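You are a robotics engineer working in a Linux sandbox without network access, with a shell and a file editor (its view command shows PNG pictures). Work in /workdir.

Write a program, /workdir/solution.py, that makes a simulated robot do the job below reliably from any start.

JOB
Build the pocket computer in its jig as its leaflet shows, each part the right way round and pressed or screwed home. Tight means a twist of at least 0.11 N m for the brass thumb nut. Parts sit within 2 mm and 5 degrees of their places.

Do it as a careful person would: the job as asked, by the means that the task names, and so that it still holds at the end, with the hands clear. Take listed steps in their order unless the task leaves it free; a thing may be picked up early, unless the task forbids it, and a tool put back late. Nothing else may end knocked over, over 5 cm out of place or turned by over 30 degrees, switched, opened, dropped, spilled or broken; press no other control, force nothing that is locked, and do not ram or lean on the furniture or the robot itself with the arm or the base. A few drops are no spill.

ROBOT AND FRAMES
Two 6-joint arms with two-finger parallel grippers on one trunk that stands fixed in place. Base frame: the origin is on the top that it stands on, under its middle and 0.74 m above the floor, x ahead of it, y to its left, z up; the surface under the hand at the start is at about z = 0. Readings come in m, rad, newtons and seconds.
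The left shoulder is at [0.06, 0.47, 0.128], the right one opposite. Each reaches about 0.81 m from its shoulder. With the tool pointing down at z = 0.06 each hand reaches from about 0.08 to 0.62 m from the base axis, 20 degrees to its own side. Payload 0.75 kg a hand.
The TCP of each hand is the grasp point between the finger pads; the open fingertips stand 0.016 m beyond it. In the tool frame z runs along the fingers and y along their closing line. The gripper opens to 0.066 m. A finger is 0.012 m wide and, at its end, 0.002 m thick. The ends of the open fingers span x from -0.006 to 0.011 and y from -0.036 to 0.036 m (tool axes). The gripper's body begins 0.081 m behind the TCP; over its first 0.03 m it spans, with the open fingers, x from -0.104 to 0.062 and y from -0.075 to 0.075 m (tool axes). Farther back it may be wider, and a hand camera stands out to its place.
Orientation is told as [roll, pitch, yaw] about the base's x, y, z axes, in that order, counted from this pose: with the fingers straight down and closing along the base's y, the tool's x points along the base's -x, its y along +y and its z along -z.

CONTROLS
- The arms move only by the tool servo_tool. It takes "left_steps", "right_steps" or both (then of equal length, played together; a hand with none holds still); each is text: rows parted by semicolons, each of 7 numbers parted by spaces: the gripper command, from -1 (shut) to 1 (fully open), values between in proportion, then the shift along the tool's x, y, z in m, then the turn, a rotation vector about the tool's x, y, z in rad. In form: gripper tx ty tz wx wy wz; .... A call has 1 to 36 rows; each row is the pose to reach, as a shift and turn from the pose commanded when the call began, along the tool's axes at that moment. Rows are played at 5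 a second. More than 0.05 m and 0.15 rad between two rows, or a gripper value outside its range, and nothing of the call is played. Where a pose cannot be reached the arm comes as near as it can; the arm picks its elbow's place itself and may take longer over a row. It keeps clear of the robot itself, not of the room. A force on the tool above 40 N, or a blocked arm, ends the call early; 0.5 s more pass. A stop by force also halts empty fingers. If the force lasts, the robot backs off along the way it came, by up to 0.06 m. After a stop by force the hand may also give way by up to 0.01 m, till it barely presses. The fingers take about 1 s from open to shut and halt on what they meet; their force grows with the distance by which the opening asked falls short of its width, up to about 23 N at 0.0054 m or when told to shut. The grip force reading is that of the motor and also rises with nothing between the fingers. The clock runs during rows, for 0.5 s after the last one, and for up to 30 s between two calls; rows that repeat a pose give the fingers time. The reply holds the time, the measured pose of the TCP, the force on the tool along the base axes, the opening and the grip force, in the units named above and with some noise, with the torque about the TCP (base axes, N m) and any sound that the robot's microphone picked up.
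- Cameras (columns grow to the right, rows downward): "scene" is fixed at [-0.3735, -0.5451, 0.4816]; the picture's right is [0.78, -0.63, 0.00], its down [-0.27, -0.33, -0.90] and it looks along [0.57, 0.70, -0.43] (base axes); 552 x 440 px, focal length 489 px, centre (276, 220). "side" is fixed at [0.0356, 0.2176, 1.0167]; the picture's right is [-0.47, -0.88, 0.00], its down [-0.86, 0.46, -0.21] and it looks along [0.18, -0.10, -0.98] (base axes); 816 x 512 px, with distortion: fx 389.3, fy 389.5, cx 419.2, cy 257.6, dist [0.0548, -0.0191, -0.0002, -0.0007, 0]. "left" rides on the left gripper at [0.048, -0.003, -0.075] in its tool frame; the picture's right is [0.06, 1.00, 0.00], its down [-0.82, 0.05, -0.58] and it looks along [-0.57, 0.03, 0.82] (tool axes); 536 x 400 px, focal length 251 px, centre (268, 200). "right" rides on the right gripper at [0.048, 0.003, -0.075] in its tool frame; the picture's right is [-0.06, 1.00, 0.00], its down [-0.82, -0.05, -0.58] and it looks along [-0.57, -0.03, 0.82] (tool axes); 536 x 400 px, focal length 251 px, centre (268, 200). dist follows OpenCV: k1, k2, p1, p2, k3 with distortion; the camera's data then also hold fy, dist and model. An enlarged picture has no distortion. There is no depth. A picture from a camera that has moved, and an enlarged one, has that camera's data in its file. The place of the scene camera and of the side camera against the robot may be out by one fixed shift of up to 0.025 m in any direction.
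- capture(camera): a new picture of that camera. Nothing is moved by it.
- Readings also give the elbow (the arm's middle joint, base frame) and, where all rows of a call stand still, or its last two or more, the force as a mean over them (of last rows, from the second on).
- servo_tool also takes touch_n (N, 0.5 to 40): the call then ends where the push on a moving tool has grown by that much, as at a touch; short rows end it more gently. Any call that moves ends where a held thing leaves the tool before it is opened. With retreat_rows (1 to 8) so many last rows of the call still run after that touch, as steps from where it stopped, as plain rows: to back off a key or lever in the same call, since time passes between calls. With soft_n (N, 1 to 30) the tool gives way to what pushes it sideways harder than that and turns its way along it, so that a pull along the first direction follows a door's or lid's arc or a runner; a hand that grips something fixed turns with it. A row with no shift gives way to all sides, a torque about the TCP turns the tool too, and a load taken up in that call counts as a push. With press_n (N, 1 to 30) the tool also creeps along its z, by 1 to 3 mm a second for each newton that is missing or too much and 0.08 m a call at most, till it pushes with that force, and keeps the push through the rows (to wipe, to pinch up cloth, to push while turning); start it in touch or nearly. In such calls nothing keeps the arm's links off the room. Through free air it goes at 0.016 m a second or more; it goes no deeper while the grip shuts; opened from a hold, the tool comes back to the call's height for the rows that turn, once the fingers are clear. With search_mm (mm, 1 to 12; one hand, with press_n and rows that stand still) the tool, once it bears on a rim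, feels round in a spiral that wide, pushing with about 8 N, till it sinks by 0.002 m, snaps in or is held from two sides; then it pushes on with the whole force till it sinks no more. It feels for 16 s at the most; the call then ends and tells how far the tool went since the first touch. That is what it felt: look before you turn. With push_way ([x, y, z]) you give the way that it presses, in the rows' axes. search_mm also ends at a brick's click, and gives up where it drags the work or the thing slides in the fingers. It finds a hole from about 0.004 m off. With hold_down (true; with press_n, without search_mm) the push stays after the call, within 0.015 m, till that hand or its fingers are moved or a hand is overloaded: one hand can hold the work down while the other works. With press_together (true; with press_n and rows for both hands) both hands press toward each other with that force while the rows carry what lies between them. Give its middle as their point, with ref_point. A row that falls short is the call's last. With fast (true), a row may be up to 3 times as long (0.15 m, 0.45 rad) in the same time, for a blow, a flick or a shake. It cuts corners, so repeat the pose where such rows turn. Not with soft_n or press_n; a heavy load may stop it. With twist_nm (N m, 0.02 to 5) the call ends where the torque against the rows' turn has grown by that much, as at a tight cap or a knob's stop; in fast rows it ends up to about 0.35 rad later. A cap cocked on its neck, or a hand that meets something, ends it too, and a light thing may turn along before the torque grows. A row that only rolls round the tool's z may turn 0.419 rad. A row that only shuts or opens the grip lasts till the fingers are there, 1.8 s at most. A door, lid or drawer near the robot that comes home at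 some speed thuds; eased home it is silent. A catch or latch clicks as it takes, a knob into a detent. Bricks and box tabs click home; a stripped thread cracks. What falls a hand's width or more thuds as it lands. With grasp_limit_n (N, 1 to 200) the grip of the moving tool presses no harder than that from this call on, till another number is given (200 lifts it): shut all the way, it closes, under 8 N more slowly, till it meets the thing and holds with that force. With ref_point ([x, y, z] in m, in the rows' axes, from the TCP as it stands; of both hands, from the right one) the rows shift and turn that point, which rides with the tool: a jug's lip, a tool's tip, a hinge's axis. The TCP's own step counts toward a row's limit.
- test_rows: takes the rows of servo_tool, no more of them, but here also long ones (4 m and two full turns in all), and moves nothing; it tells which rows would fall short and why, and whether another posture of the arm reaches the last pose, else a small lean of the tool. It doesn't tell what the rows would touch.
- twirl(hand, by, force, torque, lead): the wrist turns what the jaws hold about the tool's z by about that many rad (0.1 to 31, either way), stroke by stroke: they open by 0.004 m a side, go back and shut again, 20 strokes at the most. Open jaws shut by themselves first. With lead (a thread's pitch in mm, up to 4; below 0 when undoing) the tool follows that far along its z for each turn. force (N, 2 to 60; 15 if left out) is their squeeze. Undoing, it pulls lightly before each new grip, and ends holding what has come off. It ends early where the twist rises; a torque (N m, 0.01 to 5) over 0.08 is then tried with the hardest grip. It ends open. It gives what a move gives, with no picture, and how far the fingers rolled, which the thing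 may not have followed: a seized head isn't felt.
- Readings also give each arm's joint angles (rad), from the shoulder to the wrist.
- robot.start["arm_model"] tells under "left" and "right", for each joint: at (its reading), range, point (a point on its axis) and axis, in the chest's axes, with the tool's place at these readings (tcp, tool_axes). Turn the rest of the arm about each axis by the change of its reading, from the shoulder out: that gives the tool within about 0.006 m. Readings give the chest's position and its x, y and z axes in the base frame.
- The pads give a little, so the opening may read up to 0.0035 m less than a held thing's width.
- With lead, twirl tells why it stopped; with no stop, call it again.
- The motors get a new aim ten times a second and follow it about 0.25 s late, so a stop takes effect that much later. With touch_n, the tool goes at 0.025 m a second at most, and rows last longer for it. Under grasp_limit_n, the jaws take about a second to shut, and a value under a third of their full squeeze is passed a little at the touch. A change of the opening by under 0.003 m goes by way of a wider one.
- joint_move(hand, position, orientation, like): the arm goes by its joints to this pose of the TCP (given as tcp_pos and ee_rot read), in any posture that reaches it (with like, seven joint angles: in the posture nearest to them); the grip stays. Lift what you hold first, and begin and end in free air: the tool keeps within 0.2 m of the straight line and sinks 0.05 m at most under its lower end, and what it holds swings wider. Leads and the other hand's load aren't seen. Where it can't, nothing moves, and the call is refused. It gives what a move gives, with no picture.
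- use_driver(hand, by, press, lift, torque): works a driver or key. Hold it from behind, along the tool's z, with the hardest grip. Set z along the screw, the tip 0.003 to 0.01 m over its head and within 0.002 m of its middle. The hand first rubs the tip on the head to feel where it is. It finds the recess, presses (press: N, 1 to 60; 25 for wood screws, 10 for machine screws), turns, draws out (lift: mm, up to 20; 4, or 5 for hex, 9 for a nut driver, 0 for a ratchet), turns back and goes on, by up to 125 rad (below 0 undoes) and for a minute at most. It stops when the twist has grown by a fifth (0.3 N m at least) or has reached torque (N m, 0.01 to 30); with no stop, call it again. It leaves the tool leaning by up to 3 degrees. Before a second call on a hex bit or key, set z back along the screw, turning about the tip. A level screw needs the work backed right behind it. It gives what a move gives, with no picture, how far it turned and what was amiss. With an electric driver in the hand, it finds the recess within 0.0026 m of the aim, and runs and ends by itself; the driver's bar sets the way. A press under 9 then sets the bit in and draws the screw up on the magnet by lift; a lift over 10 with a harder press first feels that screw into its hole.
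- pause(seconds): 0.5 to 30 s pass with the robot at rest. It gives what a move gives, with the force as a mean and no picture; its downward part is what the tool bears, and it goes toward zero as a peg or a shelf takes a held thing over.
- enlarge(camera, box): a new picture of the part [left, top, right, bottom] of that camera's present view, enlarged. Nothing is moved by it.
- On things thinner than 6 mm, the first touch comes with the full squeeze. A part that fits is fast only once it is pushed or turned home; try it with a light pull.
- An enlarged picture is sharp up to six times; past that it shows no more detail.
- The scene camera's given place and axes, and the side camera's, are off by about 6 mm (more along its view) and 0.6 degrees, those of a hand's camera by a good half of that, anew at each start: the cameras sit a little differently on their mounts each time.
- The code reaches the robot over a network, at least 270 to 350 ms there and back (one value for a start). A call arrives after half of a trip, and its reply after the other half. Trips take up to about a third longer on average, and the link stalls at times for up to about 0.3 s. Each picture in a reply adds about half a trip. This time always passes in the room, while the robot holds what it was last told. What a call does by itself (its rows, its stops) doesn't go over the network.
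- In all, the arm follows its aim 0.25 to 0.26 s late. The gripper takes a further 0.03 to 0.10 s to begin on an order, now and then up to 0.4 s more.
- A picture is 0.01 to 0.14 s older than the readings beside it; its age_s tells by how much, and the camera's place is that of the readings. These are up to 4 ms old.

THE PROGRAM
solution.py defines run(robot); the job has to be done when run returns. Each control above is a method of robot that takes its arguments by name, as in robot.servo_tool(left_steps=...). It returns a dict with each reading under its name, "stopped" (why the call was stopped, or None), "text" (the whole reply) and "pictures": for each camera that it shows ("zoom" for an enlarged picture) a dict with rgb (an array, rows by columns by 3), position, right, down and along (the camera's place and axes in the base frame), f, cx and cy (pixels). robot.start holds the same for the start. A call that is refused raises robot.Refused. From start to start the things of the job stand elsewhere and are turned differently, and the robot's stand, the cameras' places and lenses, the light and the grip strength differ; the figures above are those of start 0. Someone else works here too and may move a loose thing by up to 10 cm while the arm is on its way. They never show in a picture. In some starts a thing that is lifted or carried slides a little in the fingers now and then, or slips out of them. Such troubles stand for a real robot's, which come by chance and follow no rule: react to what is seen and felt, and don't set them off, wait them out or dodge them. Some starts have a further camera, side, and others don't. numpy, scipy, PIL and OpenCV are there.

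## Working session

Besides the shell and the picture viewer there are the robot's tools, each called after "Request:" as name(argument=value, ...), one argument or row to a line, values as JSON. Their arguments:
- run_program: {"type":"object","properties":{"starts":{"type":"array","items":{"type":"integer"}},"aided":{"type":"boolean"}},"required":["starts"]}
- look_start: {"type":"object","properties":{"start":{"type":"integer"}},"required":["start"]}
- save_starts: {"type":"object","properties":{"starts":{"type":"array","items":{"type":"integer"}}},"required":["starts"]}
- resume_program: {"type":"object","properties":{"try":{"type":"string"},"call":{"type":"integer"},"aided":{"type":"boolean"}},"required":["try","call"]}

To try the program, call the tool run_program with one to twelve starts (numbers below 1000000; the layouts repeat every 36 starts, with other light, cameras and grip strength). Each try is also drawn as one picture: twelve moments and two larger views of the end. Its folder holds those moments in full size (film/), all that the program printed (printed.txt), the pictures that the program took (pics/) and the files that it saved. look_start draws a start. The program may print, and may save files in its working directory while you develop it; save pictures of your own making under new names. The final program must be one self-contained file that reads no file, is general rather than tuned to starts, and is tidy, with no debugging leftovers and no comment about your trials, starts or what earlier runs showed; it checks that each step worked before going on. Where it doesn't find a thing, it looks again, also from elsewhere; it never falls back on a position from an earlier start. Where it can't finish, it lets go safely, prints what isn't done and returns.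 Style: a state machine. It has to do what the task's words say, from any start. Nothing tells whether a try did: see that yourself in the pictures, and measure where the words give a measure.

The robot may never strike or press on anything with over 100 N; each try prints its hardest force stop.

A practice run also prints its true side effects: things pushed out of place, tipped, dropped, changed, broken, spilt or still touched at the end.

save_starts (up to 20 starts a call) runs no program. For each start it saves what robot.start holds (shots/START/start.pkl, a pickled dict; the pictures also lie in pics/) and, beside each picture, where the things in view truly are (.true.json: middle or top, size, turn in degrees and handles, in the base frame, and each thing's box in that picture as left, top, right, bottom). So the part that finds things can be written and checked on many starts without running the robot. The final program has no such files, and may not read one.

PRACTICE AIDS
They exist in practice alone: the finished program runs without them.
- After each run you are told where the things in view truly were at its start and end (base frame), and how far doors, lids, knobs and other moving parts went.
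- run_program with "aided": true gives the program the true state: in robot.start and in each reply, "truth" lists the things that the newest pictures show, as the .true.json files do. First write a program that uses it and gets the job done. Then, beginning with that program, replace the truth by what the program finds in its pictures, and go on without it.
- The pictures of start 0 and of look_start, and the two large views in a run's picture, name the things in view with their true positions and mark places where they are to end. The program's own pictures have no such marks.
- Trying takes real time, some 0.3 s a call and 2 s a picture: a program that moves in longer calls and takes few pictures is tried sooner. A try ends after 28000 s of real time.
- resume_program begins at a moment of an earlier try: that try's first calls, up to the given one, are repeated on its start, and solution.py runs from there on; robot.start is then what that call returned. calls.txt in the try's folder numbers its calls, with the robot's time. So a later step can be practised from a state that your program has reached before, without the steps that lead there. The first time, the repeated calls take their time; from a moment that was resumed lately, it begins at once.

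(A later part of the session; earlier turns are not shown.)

```bash
cd /workdir; cat dev/arm.py; cat dev/planner.py
```

```text
from models import *
from vision import *

def note(*words): pass  # dev

# ---------------------------------------------------------------------------- arms

JOINTS = [0, 1, 3, 4, 5, 6]
ELBOW = 2               # its angle is small when the arm is stretched, and the hand is then unsteady
OPEN = 0.066
FINGERTIP = np.array([3.7, 0.0, 16.0]) * MM
STIFFNESS = np.array([43, 265, 227, 10, 37, 10.4])      # of the joints, in N m per rad


class Setback(Exception):
    """A step did not go as planned."""


class Blocked(Setback):
    """An arm could not get where it was sent."""


def nearest_rotation(matrix):
    left, _, right = np.linalg.svd(matrix)
    return left @ right


def camera_pose(picture):
    return pose(nearest_rotation(np.c_[picture["right"], picture["down"], picture["along"]]), picture["position"])


def reported_pose(reply, hand):
    rotation = Rotation.from_euler("xyz", reply[hand + "_ee_rot"]).as_matrix()
    return pose(rotation @ TOOL_DOWN, reply[hand + "_tcp_pos"])


class Chain:
    """The kinematics of one arm, as its motors tell them."""

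    def __init__(self, model, chest):
        self.rest, self.limits = np.array(model["at"])[JOINTS], np.array(model["range"])[JOINTS]
        self.points = np.array(model["point"])[JOINTS] + chest
        self.axes = np.array(model["axis"])[JOINTS]
        self.axes /= norm(self.axes, axis=1, keepdims=True)
        self.tool = pose(nearest_rotation(np.transpose(model["tool_axes"])), np.array(model["tcp"]) + chest)

    def forward(self, angles):
        """The tool's pose, and a point and the axis of each joint."""
        rotation, shift, points, axes = np.eye(3), np.zeros(3), [], []
        for point, axis, change in zip(self.points, self.axes, angles - self.rest):
            points.append(rotation @ point + shift)
            axes.append(rotation @ axis)
            rotation = rotation @ turn(axis * change)
            shift = points[-1] - rotation @ point
        return pose(rotation, shift) @ self.tool, np.array(points), np.array(axes)

    def solve(self, target, seed=None):
        """The joint angles for a pose, with the elbow up; None if it is out of reach."""
        if seed is None:
            wrist = apply(target @ inv(self.tool), self.points[4]) - self.points[0]
            wrist_at_rest = self.points[4] - self.points[0]
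            swing = wrap(math.atan2(wrist[1], wrist[0]) - math.atan2(wrist_at_rest[1], wrist_at_rest[0]))
            roll = wrap(yaw_of(target) - yaw_of(self.tool) - swing)
            seed = self.rest + np.r_[swing * np.sign(self.axes[0, 2]), 0, 0, 0, 0, roll * np.sign(self.axes[5, 2])]
        angles = np.array(seed, float)
        for _ in range(20):
            tool, points, axes = self.forward(angles)
            miss = np.r_[target[:3, 3] - tool[:3, 3], turn_vector(target[:3, :3] @ tool[:3, :3].T)]
            if abs(miss).max() < 1e-6:
                return np.r_[angles[:5], wrap(angles[5])]
            jacobian = np.c_[np.cross(axes, tool[:3, 3] - points), axes].T
            change = np.linalg.solve(jacobian.T @ jacobian + 1e-7 * np.eye(6), jacobian.T @ miss)
            angles += change * min(1.0, 0.5 / abs(change).max())
        return None


class Arm:
    """One arm with its camera. Poses are true ones in the base frame; postures are joint readings."""

    def __init__(self, robot, hand):
        self.robot, self.hand, self.side = robot, hand, 1 if hand == "left" else -1
        start = robot.start
        self.chain = Chain(start["arm_model"][hand], np.round(start["chest position"], 3))
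        self.given_mount = inv(reported_pose(start, hand)) @ camera_pose(start["pictures"][hand])
        self.errors = np.zeros(15)      # of the joints' zeros (6), the camera's mount (6) and the arm's foot (3)
        self.slack = np.array([[0, 0, 0, 0, 0, 0], [3.5, 11.5, 9, 2.5, 2, 5]]).T * 1e-3     # bias and friction
        self.slack_covariance = np.array([np.diag([0.3 * band, 0.2 * band]) ** 2 for band in self.slack[:, 1]])
        self.grip, self.command = 1.0, None
        self.clicked, self.catches = False, 0       # whether a catch was heard to shut; how many more shut than opened
        self.clockwise = np.sign(self.chain.axes[5] @ self.chain.tool[:3, 2])
        self.read(start)

    # -- where things are

    def tool(self, posture=None):
        posture = self.posture if posture is None else posture
        return pose(None, self.errors[12:]) @ self.chain.forward(posture + self.errors[:6])[0]

    def tip(self):
        return apply(self.tool(), FINGERTIP)

    def mount(self):
        return step_pose(self.errors[6:12]) @ self.given_mount

    def solve(self, target):
        """The posture that puts the tool at a pose; None if there is no comfortable one."""
        posture = self.reach(target)
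        if posture is None:
            return None
        low = np.maximum(self.chain.limits[:, 0] + 0.06, (-np.inf, -np.inf, 0.55, -1.2, 0.3, -np.inf))
        high = np.minimum(self.chain.limits[:, 1] - 0.06, (np.inf, np.inf, np.inf, 1.2, np.inf, np.inf))
        return posture if (posture > low).all() and (posture < high).all() else None

    def reach(self, target):
        """The posture that puts the tool at a pose, comfortable or not; None if there is none."""
        angles = self.chain.solve(pose(None, -self.errors[12:]) @ target)
        return None if angles is None else angles - self.errors[:6]

    def read(self, reply):
        self.reply = reply  # dev
        self.listen(reply)
        self.opening = reply[self.hand + "_grip_width"]
        self.locate(reported_pose(reply, self.hand), np.array(reply[self.hand + "_joint angles"])[JOINTS])

    def listen(self, reply):
        sounds = str(reply.get("heard"))
        self.clicked |= "snap" in sounds
        self.catches += sounds.count("snap") - sounds.count("pop")
        note("HEARD", sounds) if "heard" in reply else None  # dev

    def locate(self, reported, near):
        posture = self.chain.solve(reported, near)
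        self.posture = near if posture is None else posture

    def look(self):
        reply = self.robot.capture(camera=self.hand)
        self.listen(reply)
        picture = reply["pictures"][self.hand]
        self.locate(camera_pose(picture) @ inv(self.given_mount), self.posture)
        view = View(picture, table_colour(picture["rgb"]))
        view.posture, view.place = self.posture, self.tool() @ self.mount()
        view.fingers = (finger_shape(self.opening), inv(self.mount()))
        return view

    def enlarge(self, view, points):
        """Adds to a picture a close-up of points that are given in the tool's frame."""
        pixels = view.project(apply(inv(self.mount()), points))
        size = view.size * np.clip((np.ptp(pixels, axis=0) / view.size).max(), 1 / 6, 1)
        corner = np.clip((pixels.min(0) + pixels.max(0) - size) / 2, 0, view.size - size)
        reply = self.robot.enlarge(camera=self.hand, box=np.r_[corner, corner + size].astype(int).tolist())
        self.listen(reply)
        view.close_ups.append(View(reply["pictures"]["zoom"], view.white))

    # -- moving

    def bias(self, posture):
        """What the command must be ahead of the posture for the joints to rest there."""
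        _, points, axes = self.chain.forward(posture)
        elbow, wrist = (points[[2, 4]] - points[1]) @ np.cross(axes[1], UP)
        return self.slack[:, 0] - np.array([0, 0.030 * (wrist + elbow), 0.032 * (wrist - elbow), 0, 0, 0])

    def order(self, control, **arguments):
        """Calls one of the robot's controls, which must run to its end."""
        try:
            reply = control(**arguments)
        except self.robot.Refused as refusal:
            self.command = None
            raise Blocked(f"a move of the {self.hand} arm was refused: {refusal}") from refusal
        self.read(reply)
        if reply["stopped"] or "out of reach" in reply["text"]:
            self.command = None
            reason = reply["stopped"] or f"the {self.hand} arm fell short of a pose"
            raise (Setback if "left the tool" in reason else Blocked)(reason)

    def commanded(self):
        """The pose that the arm is told to hold; where that is unknown, it is given a new one in free air."""
        if self.command is None:
            if self.tip()[2] < 0.1:
                with contextlib.suppress(Blocked):
                    self.send([np.r_[UP @ self.tool()[:3, :3] * height, 0, 0, 0] for height in (0.008, 0.016, 0.016)])
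            target = self.chain.forward(self.posture + self.bias(self.posture))[0]
            self.order(self.robot.joint_move, hand=self.hand, position=target[:3, 3].tolist(),
                       orientation=Rotation.from_matrix(target[:3, :3] @ TOOL_DOWN).as_euler("xyz").tolist(),
                       like=np.insert(self.posture, 2, 0).tolist())
            self.command = target
        return self.command

    def send(self, steps, **options):
        """Plays rows that are given from the present command on."""
        rows = ";".join(" ".join(f"{value:.6f}" for value in (self.grip, *step)) for step in steps)
        self.order(self.robot.servo_tool, **{self.hand + "_steps": rows}, **options)
        if self.command is not None:
            self.command = self.command @ step_pose(steps[-1])

    def play(self, commands):
        """Plays commands that are given as joint angles, with rows in between where they lie far apart."""
        poses = [self.commanded()]
        for command in commands:
            way = pose_step(inv(poses[-1]) @ self.chain.forward(command)[0])
            count = 1 + int(max(norm(way[:3]) / 0.048, norm(way[3:]) / 0.145))
            poses += [poses[-1] @ step_pose(way * (k + 1) / count) for k in range(count)]
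        for first in range(1, len(poses), 36):
            back = inv(self.command)
            self.send([pose_step(back @ each) for each in poses[first:first + 36]])

    def ask_opening(self, width):
        self.grip = float(np.clip(2 * width / OPEN - 1, -1, 1))

    def set_opening(self, width, **options):
        self.ask_opening(width)
        self.send(np.zeros((2, 6)), **options)

    def squeeze(self, force):
        self.set_opening(0, grasp_limit_n=force)

    def glide(self, waypoints, pace=1.0):
        """Moves through postures, leading each joint by its friction, and leaves the joints free of strain."""
        self.commanded()
        corners = [self.posture] + list(waypoints)
        path = np.vstack([np.linspace(a, b, 8, endpoint=False) for a, b in zip(corners, corners[1:])] + corners[-1:])
        tools = [self.chain.forward(posture)[0] for posture in path]
        steps = np.array([pose_step(inv(a) @ b) for a, b in zip(tools, tools[1:])])
        effort = np.r_[0, np.cumsum(np.maximum(norm(steps[:, :3], axis=1) / 0.04, norm(steps[:, 3:], axis=1) / 0.13))]
        speeds = [1.0]
        while sum(speeds) * pace < effort[-1]:
            count = len(speeds) + 1
            speeds = [min(1.0, 0.4 * (k + 1), 0.2 * 2.0 ** min(count - 1 - k, 3)) for k in range(count)]
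        marks = np.r_[0, np.cumsum(speeds)] / sum(speeds) * effort[-1]
        postures = np.array([np.interp(marks, effort, column) for column in path.T]).T
        commands, lean = [], np.zeros(6)
        for before, posture in zip(postures, postures[1:]):
            lean = np.where(abs(posture - before) > 1e-5, np.sign(posture - before), lean)
            commands.append(posture + self.bias(posture) + lean * self.slack[:, 1])
        self.play(commands + [commands[-1]] * 2 + [postures[-1] + self.bias(postures[-1])])
        self.learn(postures[-1] - self.posture, lean, abs(postures[-1] - postures[0]))

    def push(self, posture, force):
        """Bears down with a force from a posture. Where the work gives way, the shoulder alone follows it."""
        tool, points, axes = self.chain.forward(posture + self.errors[:6])
        torque = -force * np.cross(axes, apply(tool, FINGERTIP) - points)[:, 2]
        lean = np.sign(posture - self.posture) * (abs(posture - self.posture) > 1e-3)
        lean[1] = np.sign(force)
        self.play([posture + self.bias(posture) + lean * self.slack[:, 1] + torque / STIFFNESS] * 3)

    def relax(self):
        self.push(self.posture, 0)

    def swivel(self, change, pivot=0.0, **options):
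        """Turns the tool clockwise about its z or, slowly, about a line that lies `pivot` along its x."""
        count = 1 + int(abs(change) / (0.145 if pivot else 0.35))
        turns = [change * min(row / count, 1) for row in range(1, count + 3)]
        self.send([(pivot * (1 - math.cos(by)), -pivot * math.sin(by), 0, 0, 0, by) for by in turns], **options)

    def roll(self, angle):
        """Turns the wrist alone, to an angle that counts clockwise from the middle of its range."""
        self.swivel(angle - self.clockwise * self.chain.solve(self.commanded(), self.posture)[5])

    def learn(self, shortfall, lean, travel):
        """Updates each moved joint's bias and friction from how far it fell short."""
        for joint in np.flatnonzero(lean):
            covariance, band = self.slack_covariance[joint], self.slack[joint, 1]
            covariance += np.diag([(0.04 + min(travel[joint], 0.25)) * band, 0.02 * band]) ** 2
            effect = np.array([1.0, lean[joint]])
            noise = (2.5e-3 + min(0.02 * travel[joint], 3e-3)) ** 2
            gain = covariance @ effect / (effect @ covariance @ effect + noise)
            self.slack[joint] += gain * np.clip(shortfall[joint], -0.01, 0.01)
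            self.slack[joint, 1] = max(self.slack[joint, 1], 1e-3)
            covariance -= np.outer(gain, effect @ covariance)

    def trim(self, target, tilt=0.6 * DEG):
        """A posture that brings the fingertips to a pose, sparing waist and elbow if a slight tilt will do."""
        tool, points, axes = self.chain.forward(self.posture + self.errors[:6])
        tip = apply(tool, FINGERTIP)
        miss = np.r_[apply(target, FINGERTIP) - tip - self.errors[12:], turn_vector(target[:3, :3] @ tool[:3, :3].T)]
        jacobian = np.c_[np.cross(axes, tip - points), axes].T
        weight = np.array([1, 1, 1, 0.01, 0.01, 0.05])
        for free in ([1, 3, 4, 5], [0, 1, 3, 4, 5], [1, 2, 3, 4, 5], [0, 1, 2, 3, 4, 5]):
            change = np.zeros(6)
            change[free] = np.linalg.lstsq(jacobian[:, free] * weight[:, None], miss * weight, rcond=None)[0]
            if norm((miss - jacobian @ change)[3:5]) < tilt:
                break
        return self.posture + change * (abs(change) * norm(jacobian[:3], axis=0) + 0.06 * abs(change) > 0.08 * MM)
from seeing import *

# ---------------------------------------------------------------------------- choosing hand and hold

CARRY_HEIGHT = 0.06
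RELAY_COST, DRAG_COST = 2.5, 5.0
CELL = 0.004            # of the map of the bench


class Move:
    """One hand's way of taking a part to its seat or, as a relay, to a spot on the bench."""

    def __init__(self, arm, hold, source, target, cost, relay=False):
        self.arm, self.hold, self.source, self.target, self.cost, self.relay = arm, hold, source, target, cost, relay


def affordable(options):
    """The options whose first item, the cost, is finite; the cheapest first."""
    return sorted((option for option in options if option[0] < math.inf), key=lambda option: option[0])


def finger_points(opening):
    """Points on the outside of both fingers, in the tool's frame."""
    return np.array([(x, side * (opening / MM / 2 + y), 16 - h) for side in SIDES for h in (0, 4, 8, 14, 20, 28, 40)
                     for x in (-1.3 - 0.35 * h, 3.7, 8.7 + 0.19 * h) for y in (0, 1.7 + 0.465 * h)]) * MM


def map_outline(shape, place):
    return cv2.convexHull(np.rint((apply(place, shape.corners)[:, :2] - WORK_AREA[0]) / CELL).astype(np.int32))


def lying_cost(part, room, centres, yaw):
    """How cramped a part would lie at each of some points, by the map of the room on the bench."""
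    footprint = np.array([(x, y, 0) for x in np.linspace(part.shape.low[0], part.shape.high[0], 9)
                          for y in np.linspace(part.shape.low[1], part.shape.high[1], 7)])
    points = centres[:, None] + apply(flat_pose(0, 0, 0, yaw), footprint)
    gap = sample(room, (points[..., :2] - WORK_AREA[0]) / CELL)[..., 0].min(1)
    return np.where(gap > 0.007, (np.maximum(0.025 - gap, 0) / 0.012) ** 2, math.inf)


class Planner(Lookout):
    """Chooses the hand, the hold and the way for each part."""

    def __init__(self, robot):
        super().__init__(robot)
        self.barred = []        # arms, with poses in which they have been blocked

    def reach_cost(self, arm, hold, place):
        """How awkward it is for an arm to hold a part at a place and to lift it from there."""
        tool = place @ hold.tool
        posture = arm.solve(tool)
        above = None if posture is None else arm.solve(raised(tool, CARRY_HEIGHT + 0.015 - place[2, 3]))
        if above is None or max(abs(posture[5]), abs(above[5])) > 2.9:
            return math.inf
        room = min(self.clearance(arm, each, hold.opening) for each in (posture, above))
        if room < -0.004:
            return math.inf
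        return (max(0.02 - room, 0) / 0.008) ** 2 + (max(0.8 - above[ELBOW], 0) / 0.25) ** 2

    def crowd_cost(self, part, hold, place):
        """How near the open fingers come to the part's neighbours."""
        points = apply(place @ hold.tool, finger_points(hold.opening))
        gap = min(shape.distance(apply(inv(at), points), 0.005) for shape, at in self.bodies(part))
        return ((0.005 - gap) / 0.002) ** 2

    def take_cost(self, arm, part, hold, place):
        cost = self.reach_cost(arm, hold, place)
        cost += sum(10 for other, tool in self.barred if other is arm and norm(offset(tool, place @ hold.tool)) < 8)
        return cost + self.crowd_cost(part, hold, place) if cost < math.inf else cost

    def seat_of(self, part):
        return self.jig.place @ part.home()

    def takes(self, part, arm, hold, place):
        """The cheapest way of taking a part that lies at a place with a hold: its cost and the part's pose."""
        poses, seat = [place @ twist for twist in part.turns()], self.seat_of(part)
        if norm(place[:3, 3] - seat[:3, 3]) < 0.01:     # so deep in the work, it must not be turned
            poses = [max(poses, key=lambda each: each[:3, 0] @ seat[:3, 0])]
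        return min(((self.take_cost(arm, part, hold, each), each) for each in poses), key=lambda option: option[0])

    def on_stud(self, part):
        misfit = inv(self.seat_of(part)) @ part.place
        return part.fastening == THREAD and norm(misfit[:2, 3]) < 0.007 and misfit[2, 3] > -0.01

    def plan(self, part, views):
        """The next move of a part: to its seat, or else to a free spot from which it can go there."""
        seat = self.seat_of(part)
        endings = affordable((hold.cost + self.reach_cost(arm, hold, seat), arm, hold)
                             for arm in self.arms for hold in part.holds if part.fastening != THREAD or not hold.tilt)
        if not endings:
            raise Setback(f"no hand can reach the seat of the {part.name}")
        if self.on_stud(part):
            _, arm, hold = min(endings, key=lambda option: option[0] - option[1].solve(seat @ option[2].tool)[ELBOW])
            return Move(arm, hold, seat, seat, 0.0)
        best = Move(None, None, None, None, math.inf)
        for cost, arm, hold in endings:
            if cost < best.cost:
                take, source = self.takes(part, arm, hold, part.place)
                if cost + take < best.cost:
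                    best = Move(arm, hold, source, seat, cost + take)
        if best.cost > RELAY_COST + endings[0][0]:
            best = self.plan_relay(part, endings, views, best)
        if best.cost > DRAG_COST + endings[0][0] and self.resting_level(part) == 0:
            best = self.plan_drag(part, views, best)
        if best.arm is None:
            raise Setback(f"no hand can take the {part.name}")
        return best

    def first_grips(self, part, holds):
        """The ways of taking a part only to move it on the bench: cost, arm, hold and the part's pose."""
        options = ((self.takes(part, arm, hold, part.place), arm, hold) for arm in self.arms for hold in holds)
        return affordable((cost + 0.3 * hold.cost + (hold not in part.holds), arm, hold, source)
                          for (cost, source), arm, hold in options)

    def plan_relay(self, part, endings, views, best):
        starts = self.first_grips(part, part.holds + part.spares)[:6]
        if not starts:
            return best
        floor = RELAY_COST + starts[0][0] + endings[0][0]
        for spot_cost, spot in self.free_spots(part, views, starts[0][1], endings[0][1]):
            if floor + spot_cost > best.cost - 0.2:
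                break
            first = min(((cost + self.take_cost(arm, part, hold, spot), arm, hold, source)
                         for cost, arm, hold, source in starts), key=lambda option: option[0])
            if first[0] < math.inf:
                second = min(cost + self.take_cost(arm, part, hold, spot) for cost, arm, hold in endings[:6])
                total = RELAY_COST + spot_cost + first[0] + second
                if total < best.cost:
                    best = Move(*first[1:], spot, total, relay=True)
        return best

    def plan_drag(self, part, views, best):
        """For a part in a tight spot: a short way over the bench to where it can be lifted."""
        starts = self.first_grips(part, part.tugs)
        if not starts:
            return best
        (cost, arm, hold, source), room = starts[0], self.bench_map(part, views)[1]
        for length, way in itertools.product((0.025, 0.05, 0.08), np.arange(12) * 30 * DEG):
            shift = length * np.array([math.cos(way), math.sin(way), 0])
            spot = pose(None, shift) @ source
            halfway, there = lying_cost(part, room, source[:3, 3] + np.outer((0.5, 1), shift), yaw_of(source))
            total = DRAG_COST + cost + there + 20 * length + self.take_cost(arm, part, hold, spot)
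            if total < best.cost and halfway < math.inf:
                total += min(each.cost + self.take_cost(arm, part, each, spot) for each in part.holds)
                if total < best.cost:
                    best = Move(arm, hold, source, spot, total, relay=True)
        return best

    def bench_map(self, part, views):
        """A grid of points on the bench, and how far each of them is from anything other than a part."""
        x, y = np.meshgrid(*[np.arange(low, high, CELL) for low, high in WORK_AREA.T])
        floor = np.dstack([x, y, np.zeros_like(x)])
        bare = np.zeros(x.shape, bool)
        for view in views:
            seen = apply(inv(view.place), floor)
            pixels = view.project(seen)
            shade = shades(sample(view.rgb, pixels))
            bare |= (view.shows(pixels) & (norm(seen, axis=2) < 1.35 * view.place[2, 3]) & (shade[..., 0] > 4.95)
                     & (norm(shade[..., 1:], axis=2) < 0.08))
        bare = (bare & ((x > 0.06) | (abs(y) > 0.15))).astype(np.uint8)
        if part.place is not None:
            cv2.fillConvexPoly(bare, map_outline(part.shape, part.place), 1)
            cv2.polylines(bare, [map_outline(part.shape, part.place)], True, 1, 5)
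        for shape, place in self.bodies(part):
            cv2.fillConvexPoly(bare, map_outline(shape, place), 0)
        return floor, cv2.distanceTransform(bare, cv2.DIST_L2, 5) * CELL

    def free_spots(self, part, views, giver, taker, count=150):
        """Poses on the bench where a part would lie clear of everything, those in easy reach first."""
        floor, room = self.bench_map(part, views)
        centres = floor[::3, ::3][room[::3, ::3] > 0.015]
        stretch = np.max([norm(centres[:, :2] - arm.chain.points[0, :2], axis=1) for arm in (giver, taker)], 0)
        awkward = ((np.maximum(stretch - 0.52, 0) / 0.06) ** 2
                   + (np.maximum(0.15 - norm(centres, axis=1), 0) / 0.04) ** 2
                   + norm(centres - self.jig.place[:3, 3], axis=1))
        spots = affordable((cost, flat_pose(*centre, yaw)) for yaw in np.arange(12) * 30 * DEG
                           for cost, centre in zip(lying_cost(part, room, centres, yaw) + awkward, centres)
                           if cost < math.inf)
        return [spots[rank] for rank in np.arange(count) ** 2 // 20 + np.arange(count) if rank < len(spots)]
```

```bash
cd /workdir; cat dev/handling.py
```

```text
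from planner import *

# ---------------------------------------------------------------------------- taking and placing

AIMS = np.array([(0, 0), (0, 0), (0, 1), (0, -1), (1, 0), (-1, 0),
                 (0, 0), (1, 1.5), (-1, -1.5), (-1, 1.5), (1, -1.5)]) * MM      # round a seat, one for each attempt
PRESS_FORCES = (7, 10, 14, 18)
STROKE = 2.7            # the wrist runs a nut down from minus this angle to plus this angle
HARD_STROKE = 1.0       # hard fingers that slip much further roll off the nut and drag the work
LIGHT_STROKES, HARD_STROKES, TEST_STROKES = 8, 5, 3
DEEP_IN_PADS = 0.003    # where along the tool's x a nut is gripped hard, so that it cannot roll out
LIGHT_GRIP, HARDEST_GRIP = 5, 200       # N
SEATED_TWIST, TIGHT_TWIST = 0.08, 0.11  # N m; the first tells that a nut is down, before the fingers begin to slip


class Handler(Planner):
    """Handles one part at a time, as its planned move says."""

    def __init__(self, robot):
        super().__init__(robot)
        self.part, self.move, self.arm = None, None, self.arms[0]
        self.in_hand, self.as_gripped = None, None      # the held part's pose in the tool's frame, now and at first
        self.jig_surveyed, self.jig_rehearsed = None, None
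        self.level, self.askew = None, False            # the height at which it lies; whether it tipped in the grip
        self.pressings = 0                              # of the part with the fingertips, since it was last taken
        self.doubts = []

    # -- short moves

    def go(self, tool, pace=1.0):
        """Moves the tool along a short, straight way."""
        arm = self.arm
        arm.commanded()
        way = pose_step(inv(arm.tool()) @ tool)
        if norm(way[:3]) < 0.008 and norm(way[3:]) < 5 * DEG:
            waypoints = [arm.trim(tool)]
        else:
            count = 1 + int(norm(way[:3]) / 0.025)
            waypoints = [arm.reach(arm.tool() @ step_pose(way * (k + 1) / count)) for k in range(count)]
        if any(posture is None for posture in waypoints):
            raise Blocked(f"a place is out of the {arm.hand} arm's reach")
        arm.glide(waypoints, pace)

    def rise(self, height):
        """Lifts the fingertips to a height."""
        missing = height - self.arm.tip()[2]
        if missing > 0.003:
            self.go(raised(self.arm.tool(), missing))

    def withdraw(self):
        """Takes the loosened fingers up and out of the work, and opens them."""
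        self.rise(self.arm.tip()[2] + 0.012)
        self.arm.ask_opening(OPEN)
        self.rise(max(CARRY_HEIGHT + 0.01, self.arm.tip()[2] + 0.005))

    def bear_down(self, tool, force):
        """Pushes down, keeping to the plumb line through a pose. Gives how far the fingertips sank."""
        arm = self.arm
        before = arm.tip()[2]
        arm.push(arm.trim(raised(tool, before - apply(tool, FINGERTIP)[2])), force)
        note("push", force, offset(tool, arm.tool()), arm)
        return before - arm.tip()[2]

    def lower(self, tool):
        """Lets the hand down towards a pose in short steps, until something stops it or a catch snaps."""
        stalls = 0
        for _ in range(16):
            stalls = stalls + 1 if self.bear_down(tool, 4 + 3 * stalls) < 0.7 * MM else 0
            if stalls == 2 or self.arm.clicked or self.arm.tip()[2] < apply(tool, FINGERTIP)[2] - 0.006:
                break

    # -- taking

    def begin_afresh(self):
        """Forgets the clicks and the pressing of an earlier attempt."""
        self.pressings = 0
        for arm in self.arms:
            arm.clicked = False

    def follow(self, shift_mm, turn_deg):
        """Looks at the loose part, which must be near where it was last seen."""
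        part, view = self.part, self.arm.look()
        doubt = part.doubt + camera_doubt(inv(view.place) @ part.place, shift_mm, turn_deg)
        if self.level is not None:
            scale = np.array([1, 1, min(1.0, 0.4 * MM / math.sqrt(doubt[2, 2])), 1, 1, 1])
            part.place, doubt = raised(part.place, self.level - part.place[2, 3]), doubt * np.outer(scale, scale)
        found = self.examine(view, part, part.place, doubt)
        note("follow", part.name, found, offset(part.place, view.place @ found.place), view, part)
        if found.score < 0.52 or found.facing < -0.3:
            raise Setback(f"the {part.name} is not where it was")
        self.adopt(view, part, found)

    def approach(self):
        """Brings the open fingers round the part, looking at it again on the way."""
        arm, part, hold = self.arm, self.part, self.move.hold
        part.place, part.doubt = self.move.source, part.play
        self.level, self.askew = self.resting_level(part), False
        grounded = hold.grounded and self.level == 0
        arm.ask_opening(OPEN)
        self.travel(arm, arm.reach(raised(part.place @ hold.tool, CARRY_HEIGHT + 0.005 - part.place[2, 3] / 2)))
        self.follow(1, 0.2)
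        arm.ask_opening(hold.opening)
        self.go(raised(part.place @ hold.tool, part.shape.high[2] + 0.006))
        self.follow(0.5, 0.2)
        for attempt in range(4):
            self.go(raised(part.place @ hold.tool, 0.003 * grounded), 1.0 if attempt else 0.5)
            if grounded:
                self.feel_bench()
            self.follow((0.3, 0.3, 0.1), 0.1)
            miss = offset(part.place @ hold.tool, arm.tool())
            note("take miss", miss)
            if (abs(miss) < (1.3 + 20 * part.pattern.radius, 2, 1.2, 2, 2, 2.5)).all():
                break

    def feel_bench(self):
        """Sets the fingertips on the bench, which tells the part's height better than a picture does."""
        arm, part = self.arm, self.part
        tool = part.place @ self.move.hold.tool
        self.lower(tool)
        arm.relax()
        error = arm.tip()[2] - apply(tool, FINGERTIP)[2]
        note("felt", error / MM, arm.tip()[2] / MM)
        if abs(error) > 0.0045:
            raise Setback(f"the fingers did not come down beside the {part.name}")
        self.level, part.doubt = part.place[2, 3] + error, spread((1.5, 1.5, 0.1), (0.3, 0.3, 1))

    def grip(self):
        arm, part = self.arm, self.part
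        before = inv(arm.tool()) @ part.place
        arm.squeeze(HARDEST_GRIP)
        note("closed", arm.opening / MM)
        if not self.holding():
            raise Setback(f"the fingers did not close on the {part.name}")
        view, tilt = self.look_at_load(before), self.wobble()
        found = self.examine(view, part, arm.tool() @ before, spread((1.2, 1.2, 0.4), (tilt, tilt, 2)))
        note("gripped", part.name, found, offset(arm.tool() @ before, view.place @ found.place), view, part)
        self.in_hand = self.as_gripped = arm.mount() @ found.place if found.score > 0.5 else before
        part.place = None

    def holding(self):
        return -self.move.hold.give < self.arm.opening - self.move.hold.width < 0.0015

    def wobble(self):
        """By how many degrees the part may tilt in the fingers; on a small one that cannot be seen."""
        return 0.5 if self.part.small else 2.0

    def look_at_load(self, in_hand):
        """A picture of the held part. A small one gets a close-up, in which its size tells its distance."""
        view = self.arm.look()
        if self.part.small:
            self.arm.enlarge(view, apply(in_hand, self.part.shape.corners))
        return view

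    def held_place(self):
        return self.arm.tool() @ self.in_hand

    def watch_load(self):
        """Looks how the part sits in the fingers, where it may have slid. Gives the picture."""
        arm, part = self.arm, self.part
        if not self.holding():
            raise Setback(f"the {part.name} slipped out of the fingers")
        view, tilt = self.look_at_load(self.in_hand), self.wobble()
        prior, pivot = arm.tool() @ self.as_gripped, pose(None, -FINGERTIP) @ self.as_gripped
        found, moved = (self.examine(view, part, prior, camera_doubt(pivot, *doubt))
                        for doubt in (((1.0, 0.3, 1.0), (tilt, tilt, 0.5)), (2.5, 2.5 * tilt)))
        note("held", part.name, moved, found, offset(prior, view.place @ found.place), view, part)
        if moved.support > found.support + 0.15 and moved.score > 0.5:
            note("MOVED", offset(prior, view.place @ moved.place))
            self.in_hand = self.as_gripped = arm.mount() @ moved.place
        elif found.score > 0.45:
            self.in_hand = arm.mount() @ found.place
        tipped = (self.move.hold.tool @ self.in_hand)[2, 2] < math.cos(7 * DEG)
        self.askew |= tipped or max(found.score, moved.score) < 0.45
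        return view

    def slide(self, shift):
        self.go(flat_pose(*shift, 0.001) @ self.arm.tool(), 0.3)

    def draw_out(self):
        """Slides the held part out from under the foot plate of an arm, if it lies so near."""
        outline = apply(self.held_place(), self.part.shape.corners)[:, :2].astype(np.float32)
        for arm in self.arms:
            foot = arm.chain.points[0, :2]
            missing = 0.125 + cv2.pointPolygonTest(cv2.convexHull(outline), foot.tolist(), True)
            if missing > 0.003:
                away = outline.mean(0) - foot
                self.slide(away * missing / norm(away))

    def carry(self, place):
        """Lifts the part and takes it over a place."""
        arm = self.arm
        if self.held_place()[2, 3] < 0.01:
            self.draw_out()
        self.rise(arm.tip()[2] + CARRY_HEIGHT - self.held_place()[2, 3])
        self.watch_load()
        height = CARRY_HEIGHT + 0.4 * self.part.pattern.radius * self.askew
        self.rise(arm.tip()[2] + height - self.held_place()[2, 3])
        goal = arm.reach(raised(place, height - place[2, 3]) @ inv(self.in_hand))
        self.travel(arm, goal, apply(self.in_hand, self.part.shape.corners))

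    def let_go(self):
        self.arm.relax()
        self.part.place, self.in_hand = self.held_place(), None
        self.arm.set_opening(self.move.hold.opening - 0.003)
        self.withdraw()

    def drag_to(self, spot):
        self.slide(spot[:2, 3] - self.move.source[:2, 3])
        self.let_go()

    def set_down(self, spot):
        self.carry(spot)
        self.watch_load()
        self.go(raised(spot, 0.006) @ inv(self.in_hand), 0.5)
        self.lower(spot @ inv(self.in_hand))
        self.let_go()

    # -- building in

    def rehearse(self):
        """Looks at the seat with an empty hand, from the posture in which the part will hide much of it."""
        arm, part = self.arm, self.part
        seat = self.seat_of(part)
        arm.ask_opening(OPEN)
        self.travel(arm, arm.reach(raised(seat @ self.move.hold.tool, CARRY_HEIGHT + 0.005 - seat[2, 3] / 2)))
        view = arm.look()
        loose = [(part.shape, part.place)]
        self.jig_rehearsed = self.sight_assembly(view, self.jig_surveyed, 1.2, 0.4, loose)
        if self.jig_rehearsed is None:
            raise Setback("the work does not look as it should")
        self.jig.place = self.jig_rehearsed
        self.sight_base(view, self.jig.place, part.base)

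    def watch_work(self):
        """Looks at the held part and the work together. Gives the part's pose as seen from its seat."""
        view = self.watch_load()
        if self.askew and not (self.part.fastening == THREAD and self.entered(self.held_place())):
            raise Setback(f"the {self.part.name} has tipped in the fingers")
        seen = self.sight_assembly(view, self.jig_rehearsed, 0.4, 0.15, [(self.part.shape, self.held_place())])
        self.jig.place = self.jig_rehearsed if seen is None else seen
        note("misfit", offset(self.seat_of(self.part), self.held_place()))
        return inv(self.seat_of(self.part)) @ self.held_place()

    def over_seat(self, aim, height=0.0):
        return self.seat_of(self.part) @ flat_pose(*aim, height) @ inv(self.in_hand)

    def entered(self, place):
        """Whether the part, at a place, has found its way into its seat."""
        part = self.part
        misfit = inv(self.seat_of(part)) @ place
        twist = abs((yaw_of(misfit) + part.period / 2) % part.period - part.period / 2)
        level = part.fastening == THREAD or (misfit[0, 0] if part.spin == 3 else misfit[2, 2]) > math.cos(5 * DEG)
        square = twist < 3 * DEG or part.spin == 5
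        return norm(misfit[:2, 3]) < 0.003 and misfit[2, 3] < part.entry and square and level

    def bring(self):
        """Carries the part to just over its seat."""
        part = self.part
        self.carry(self.seat_of(part) @ flat_pose(0, part.aside))
        self.watch_work()
        self.go(self.over_seat((0, part.aside), part.rim + 0.004))
        self.watch_work()

    def align(self, aim):
        """Brings the part over a point near its seat, as well as the soft joints let it."""
        part = self.part
        for attempt in range(7):
            misfit = inv(self.seat_of(part)) @ self.held_place()
            over = misfit[2, 3] - part.rim
            self.go(self.over_seat(aim, part.rim + (over if 0.002 < over < 0.0045 else 0.003)))
            astray = apply(self.watch_work(), part.shape.corners) - part.shape.corners
            if norm(astray[:, :2] - aim, axis=1).max() < (0.7 + 0.08 * attempt) * MM + 0.003 * part.pattern.radius:
                break

    def press(self, tool, most):
        """Bears down harder and harder, until a catch snaps."""
        for force in PRESS_FORCES:
            for _ in range(3):
                if self.arm.clicked or force > most:
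                    return
                if self.bear_down(tool, force) < 0.7 * MM:
                    break

    def caught(self):
        """Whether a catch was heard to shut. If not, the push is eased, as none is heard while a picture is taken."""
        if self.part.fastening == SNAP and not self.arm.clicked:
            self.arm.relax()
        return self.arm.clicked

    def seat(self, aim):
        """Lowers the part and presses it if it has a catch. False if it is not down in its seat."""
        part = self.part
        self.lower(self.over_seat(aim))
        if self.caught():
            return True
        misfit = self.watch_work()
        if part.fastening != SNAP:
            return self.entered(self.held_place())
        if misfit[2, 3] >= part.entry:
            return False
        self.press(self.over_seat(aim), part.force)
        if self.caught():
            return True
        misfit = self.watch_work()
        excused = max(self.overreach(), 0) if norm(misfit[:2, 3]) < MM else 0
        return misfit[2, 3] < part.snug + excused and self.entered(self.held_place())

    def overreach(self):
        """How far the part has slid up in the fingers, whose tips then meet the work that much too soon."""
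        return (apply(self.move.hold.tool, FINGERTIP) - apply(inv(self.in_hand), FINGERTIP))[2]

    def insert(self):
        """Puts the held part into its seat; where it lands on the rim, it is lifted and aimed anew."""
        if not self.entered(self.held_place()):
            self.bring()
        elif self.seat(AIMS[0]):
            return
        drift = np.zeros(2)     # of the hand on its way down
        for aim in AIMS:
            self.align(aim - drift)
            if self.seat(aim - drift):
                return
            landed = (inv(self.seat_of(self.part)) @ self.held_place())[:2, 3]
            drift = np.clip(drift + 0.6 * (landed - aim), -0.002, 0.002)
            note("PECK failed", aim / MM, drift / MM)
            self.rise(self.arm.tip()[2] + 0.004)
        raise Setback(f"the {self.part.name} does not go into its seat")

    def hover(self, over):
        """Brings the hand to a pose in the jig's frame, looking at the work on the way."""
        self.travel(self.arm, self.arm.reach(raised(self.jig.place @ over, 0.037)))
        for _ in range(6):
            self.resight(1.0, 0.3)
            miss = offset(self.jig.place @ over, self.arm.tool())
            note("hover miss", miss)
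            if norm(miss[:2]) < 1.2 and abs(miss[2]) < 4:
                break
            self.go(self.jig.place @ over)

    def press_home(self, part):
        """Presses on a part in its seat with the fingertips. Gives how far it is then felt to stand above it."""
        options = [(self.reach_cost(arm, hold, self.seat_of(part)) + 0.5 * (arm is not self.arm), arm, hold)
                   for arm in self.arms for hold in part.presses]
        _, arm, hold = min(options, key=lambda option: option[0])
        self.arm = arm
        arm.ask_opening(hold.width)
        self.hover(raised(part.home() @ hold.tool, 0.008))
        tool, arm.clicked = self.seat_of(part) @ hold.tool, False
        self.lower(tool)
        self.press(tool, part.force + 4)
        height = arm.tip()[2] - apply(tool, FINGERTIP)[2]
        arm.relax()
        self.withdraw()
        return height

    def shut_catch(self):
        """Presses the part home. As a click can go unheard, it also counts if touch and sight find the part down."""
        height = self.press_home(self.part)
        if not self.arm.clicked:
            note("UNHEARD", height / MM)
            if height > (1 + 0.25 * self.pressings) * MM or self.sight_in_seat() is None:
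                raise Setback(f"the catch of the {self.part.name} does not shut")
            self.arm.catches += 1

    def resight(self, shift_mm, turn_deg):
        """Looks at the work, with the part that was let go in its seat. Gives the picture."""
        view = self.arm.look()
        load = [(self.part.shape, self.seat_of(self.part))]
        seen = self.sight_assembly(view, self.jig.place, shift_mm, turn_deg, load)
        self.jig.place = self.jig.place if seen is None else seen
        return view

    def sight_in_seat(self):
        """Looks at the part that was let go. Gives its place in the jig; None if it is not seen to sit in its seat."""
        part, view = self.part, self.resight(1.0, 0.3)
        seat = self.seat_of(part)
        found = self.examine(view, part, seat, spread((1.5, 1.5, 1), (self.wobble(), self.wobble(), 2)))
        miss = offset(seat, view.place @ found.place)
        note("INSPECT", part.name, found, miss, self.open_catches(), view, part)
        down = miss[2] < (1.2 if part.fastening == THREAD else 2.2)
        if found.score > 0.5 and found.facing > -0.3 and down and norm(miss[:2]) < 1.8 and norm(miss[3:]) < 4:
            return part.home() @ flat_pose(*miss[:2] * MM, 0, miss[5] * DEG)
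        return None

    def inspect(self):
        """Counts the part as built in if it is seen in its seat, or if its catch was heard to hold it there."""
        part, seen = self.part, self.sight_in_seat()
        if seen is None and not (part.fastening == SNAP and self.open_catches() <= 0):
            raise Setback(f"the {part.name} does not sit in its seat")
        part.built_in, part.place = part.home() if seen is None else seen, None
        self.rebuild()

    def open_catches(self):
        """How many catches should have been heard to shut during this step, and were not."""
        return (self.part.fastening == SNAP) - sum(arm.catches for arm in self.arms)

    # -- thumb nuts

    def straddle_nut(self, tolerance, pivot=0.0):
        """Sets the fingers upright round the nut, with their tips clear of the frame."""
        arm, seat = self.arm, self.seat_of(self.part)
        arm.commanded()
        for attempt in range(10):
            tool = upright(*seat[:2, 3], seat[2, 3] + 0.0042 + FINGERTIP[2], yaw_of(arm.tool()) - math.pi)
            tool = tool @ flat_pose(-pivot, 0)
            miss = apply(arm.tool(), FINGERTIP * UP) - apply(tool, FINGERTIP * UP)
            note("straddle", miss / MM)
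            if max(norm(miss[:2]), abs(miss[2]) / 1.5) < tolerance + 0.12 * MM * attempt:
                return
            if norm(miss[:2]) > 0.0035 + DEEP_IN_PADS / 2:
                self.rise(seat[2, 3] + 0.015)
                tool = raised(tool, 0.011)
            self.go(tool)
        raise Setback("the fingers cannot be set round the nut")

    def loosen_fingers(self):
        if self.arm.command is not None:
            self.arm.relax()
        self.arm.set_opening(self.move.hold.opening)

    def regrip(self, force, pivot):
        """Lets go of the nut, turns the wrist back and grips it again."""
        self.loosen_fingers()
        self.straddle_nut(1.6 * MM)
        self.arm.roll(-STROKE)
        self.resight(0.7, 0.2)
        self.straddle_nut(0.8 * MM, pivot)
        self.arm.squeeze(force)
        if not self.holding():
            raise Setback("the fingers did not close on the nut")

    def run_down(self):
        """Turns the nut with a light grip, which slips harmlessly once the nut is down."""
        for _ in range(LIGHT_STROKES):
            self.regrip(LIGHT_GRIP, 0.0)
            try:
                self.arm.roll(STROKE)
            except Setback:
                note("stroke stopped", False, self.arm.clockwise * self.arm.posture[5], self.arm)
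                self.arm.set_opening(self.move.hold.opening)
            note("stroke", False, self.arm)

    def wrench(self, twist):
        """Turns the nut a little with the hardest grip. True if so much twist was felt and then overcome."""
        arm = self.arm
        self.regrip(HARDEST_GRIP, DEEP_IN_PADS)
        start = arm.posture[5]
        try:
            arm.swivel(HARD_STROKE, DEEP_IN_PADS, twist_nm=twist)
        except Setback as stop:
            note("stroke stopped", twist, abs(arm.posture[5] - start) / DEG, arm, stop)
            rest = HARD_STROKE - abs(arm.posture[5] - start)
            felt = "torque" in str(stop) and self.holding() and self.follow_through(np.clip(rest, 0.15, 0.55))
            arm.set_opening(self.move.hold.opening)
            return felt
        note("stroke", twist, arm)
        return False

    def follow_through(self, angle):
        """Turns on to the full twist that the fingers can give. False if they lose the nut."""
        try:
            self.arm.swivel(angle, DEEP_IN_PADS)
        except Setback:
            return False
        return self.holding()

    def tighten(self):
        """Gives the nut the full twist twice. False if it is not felt to resist."""
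        felt = 0
        for _ in range(HARD_STROKES):
            felt += self.wrench(SEATED_TWIST)
            if felt == 2:
                break
        return felt == 2

    def screw(self):
        """Runs the nut down, tightens it and tests that it withstands the twist that is asked for."""
        part = self.part
        part.place = self.seat_of(part)
        self.arm.ask_opening(self.move.hold.opening)
        self.hover(raised(part.home() @ self.move.hold.tool, 0.02))
        for _ in range(2):
            self.run_down()
            if self.tighten():
                break
        if not any(self.wrench(TIGHT_TWIST) for _ in range(TEST_STROKES)):
            self.doubts.append(f"a {part.name} slips in the fingers before a twist of {TIGHT_TWIST} N m is felt")
        self.loosen_fingers()
        self.withdraw()
```

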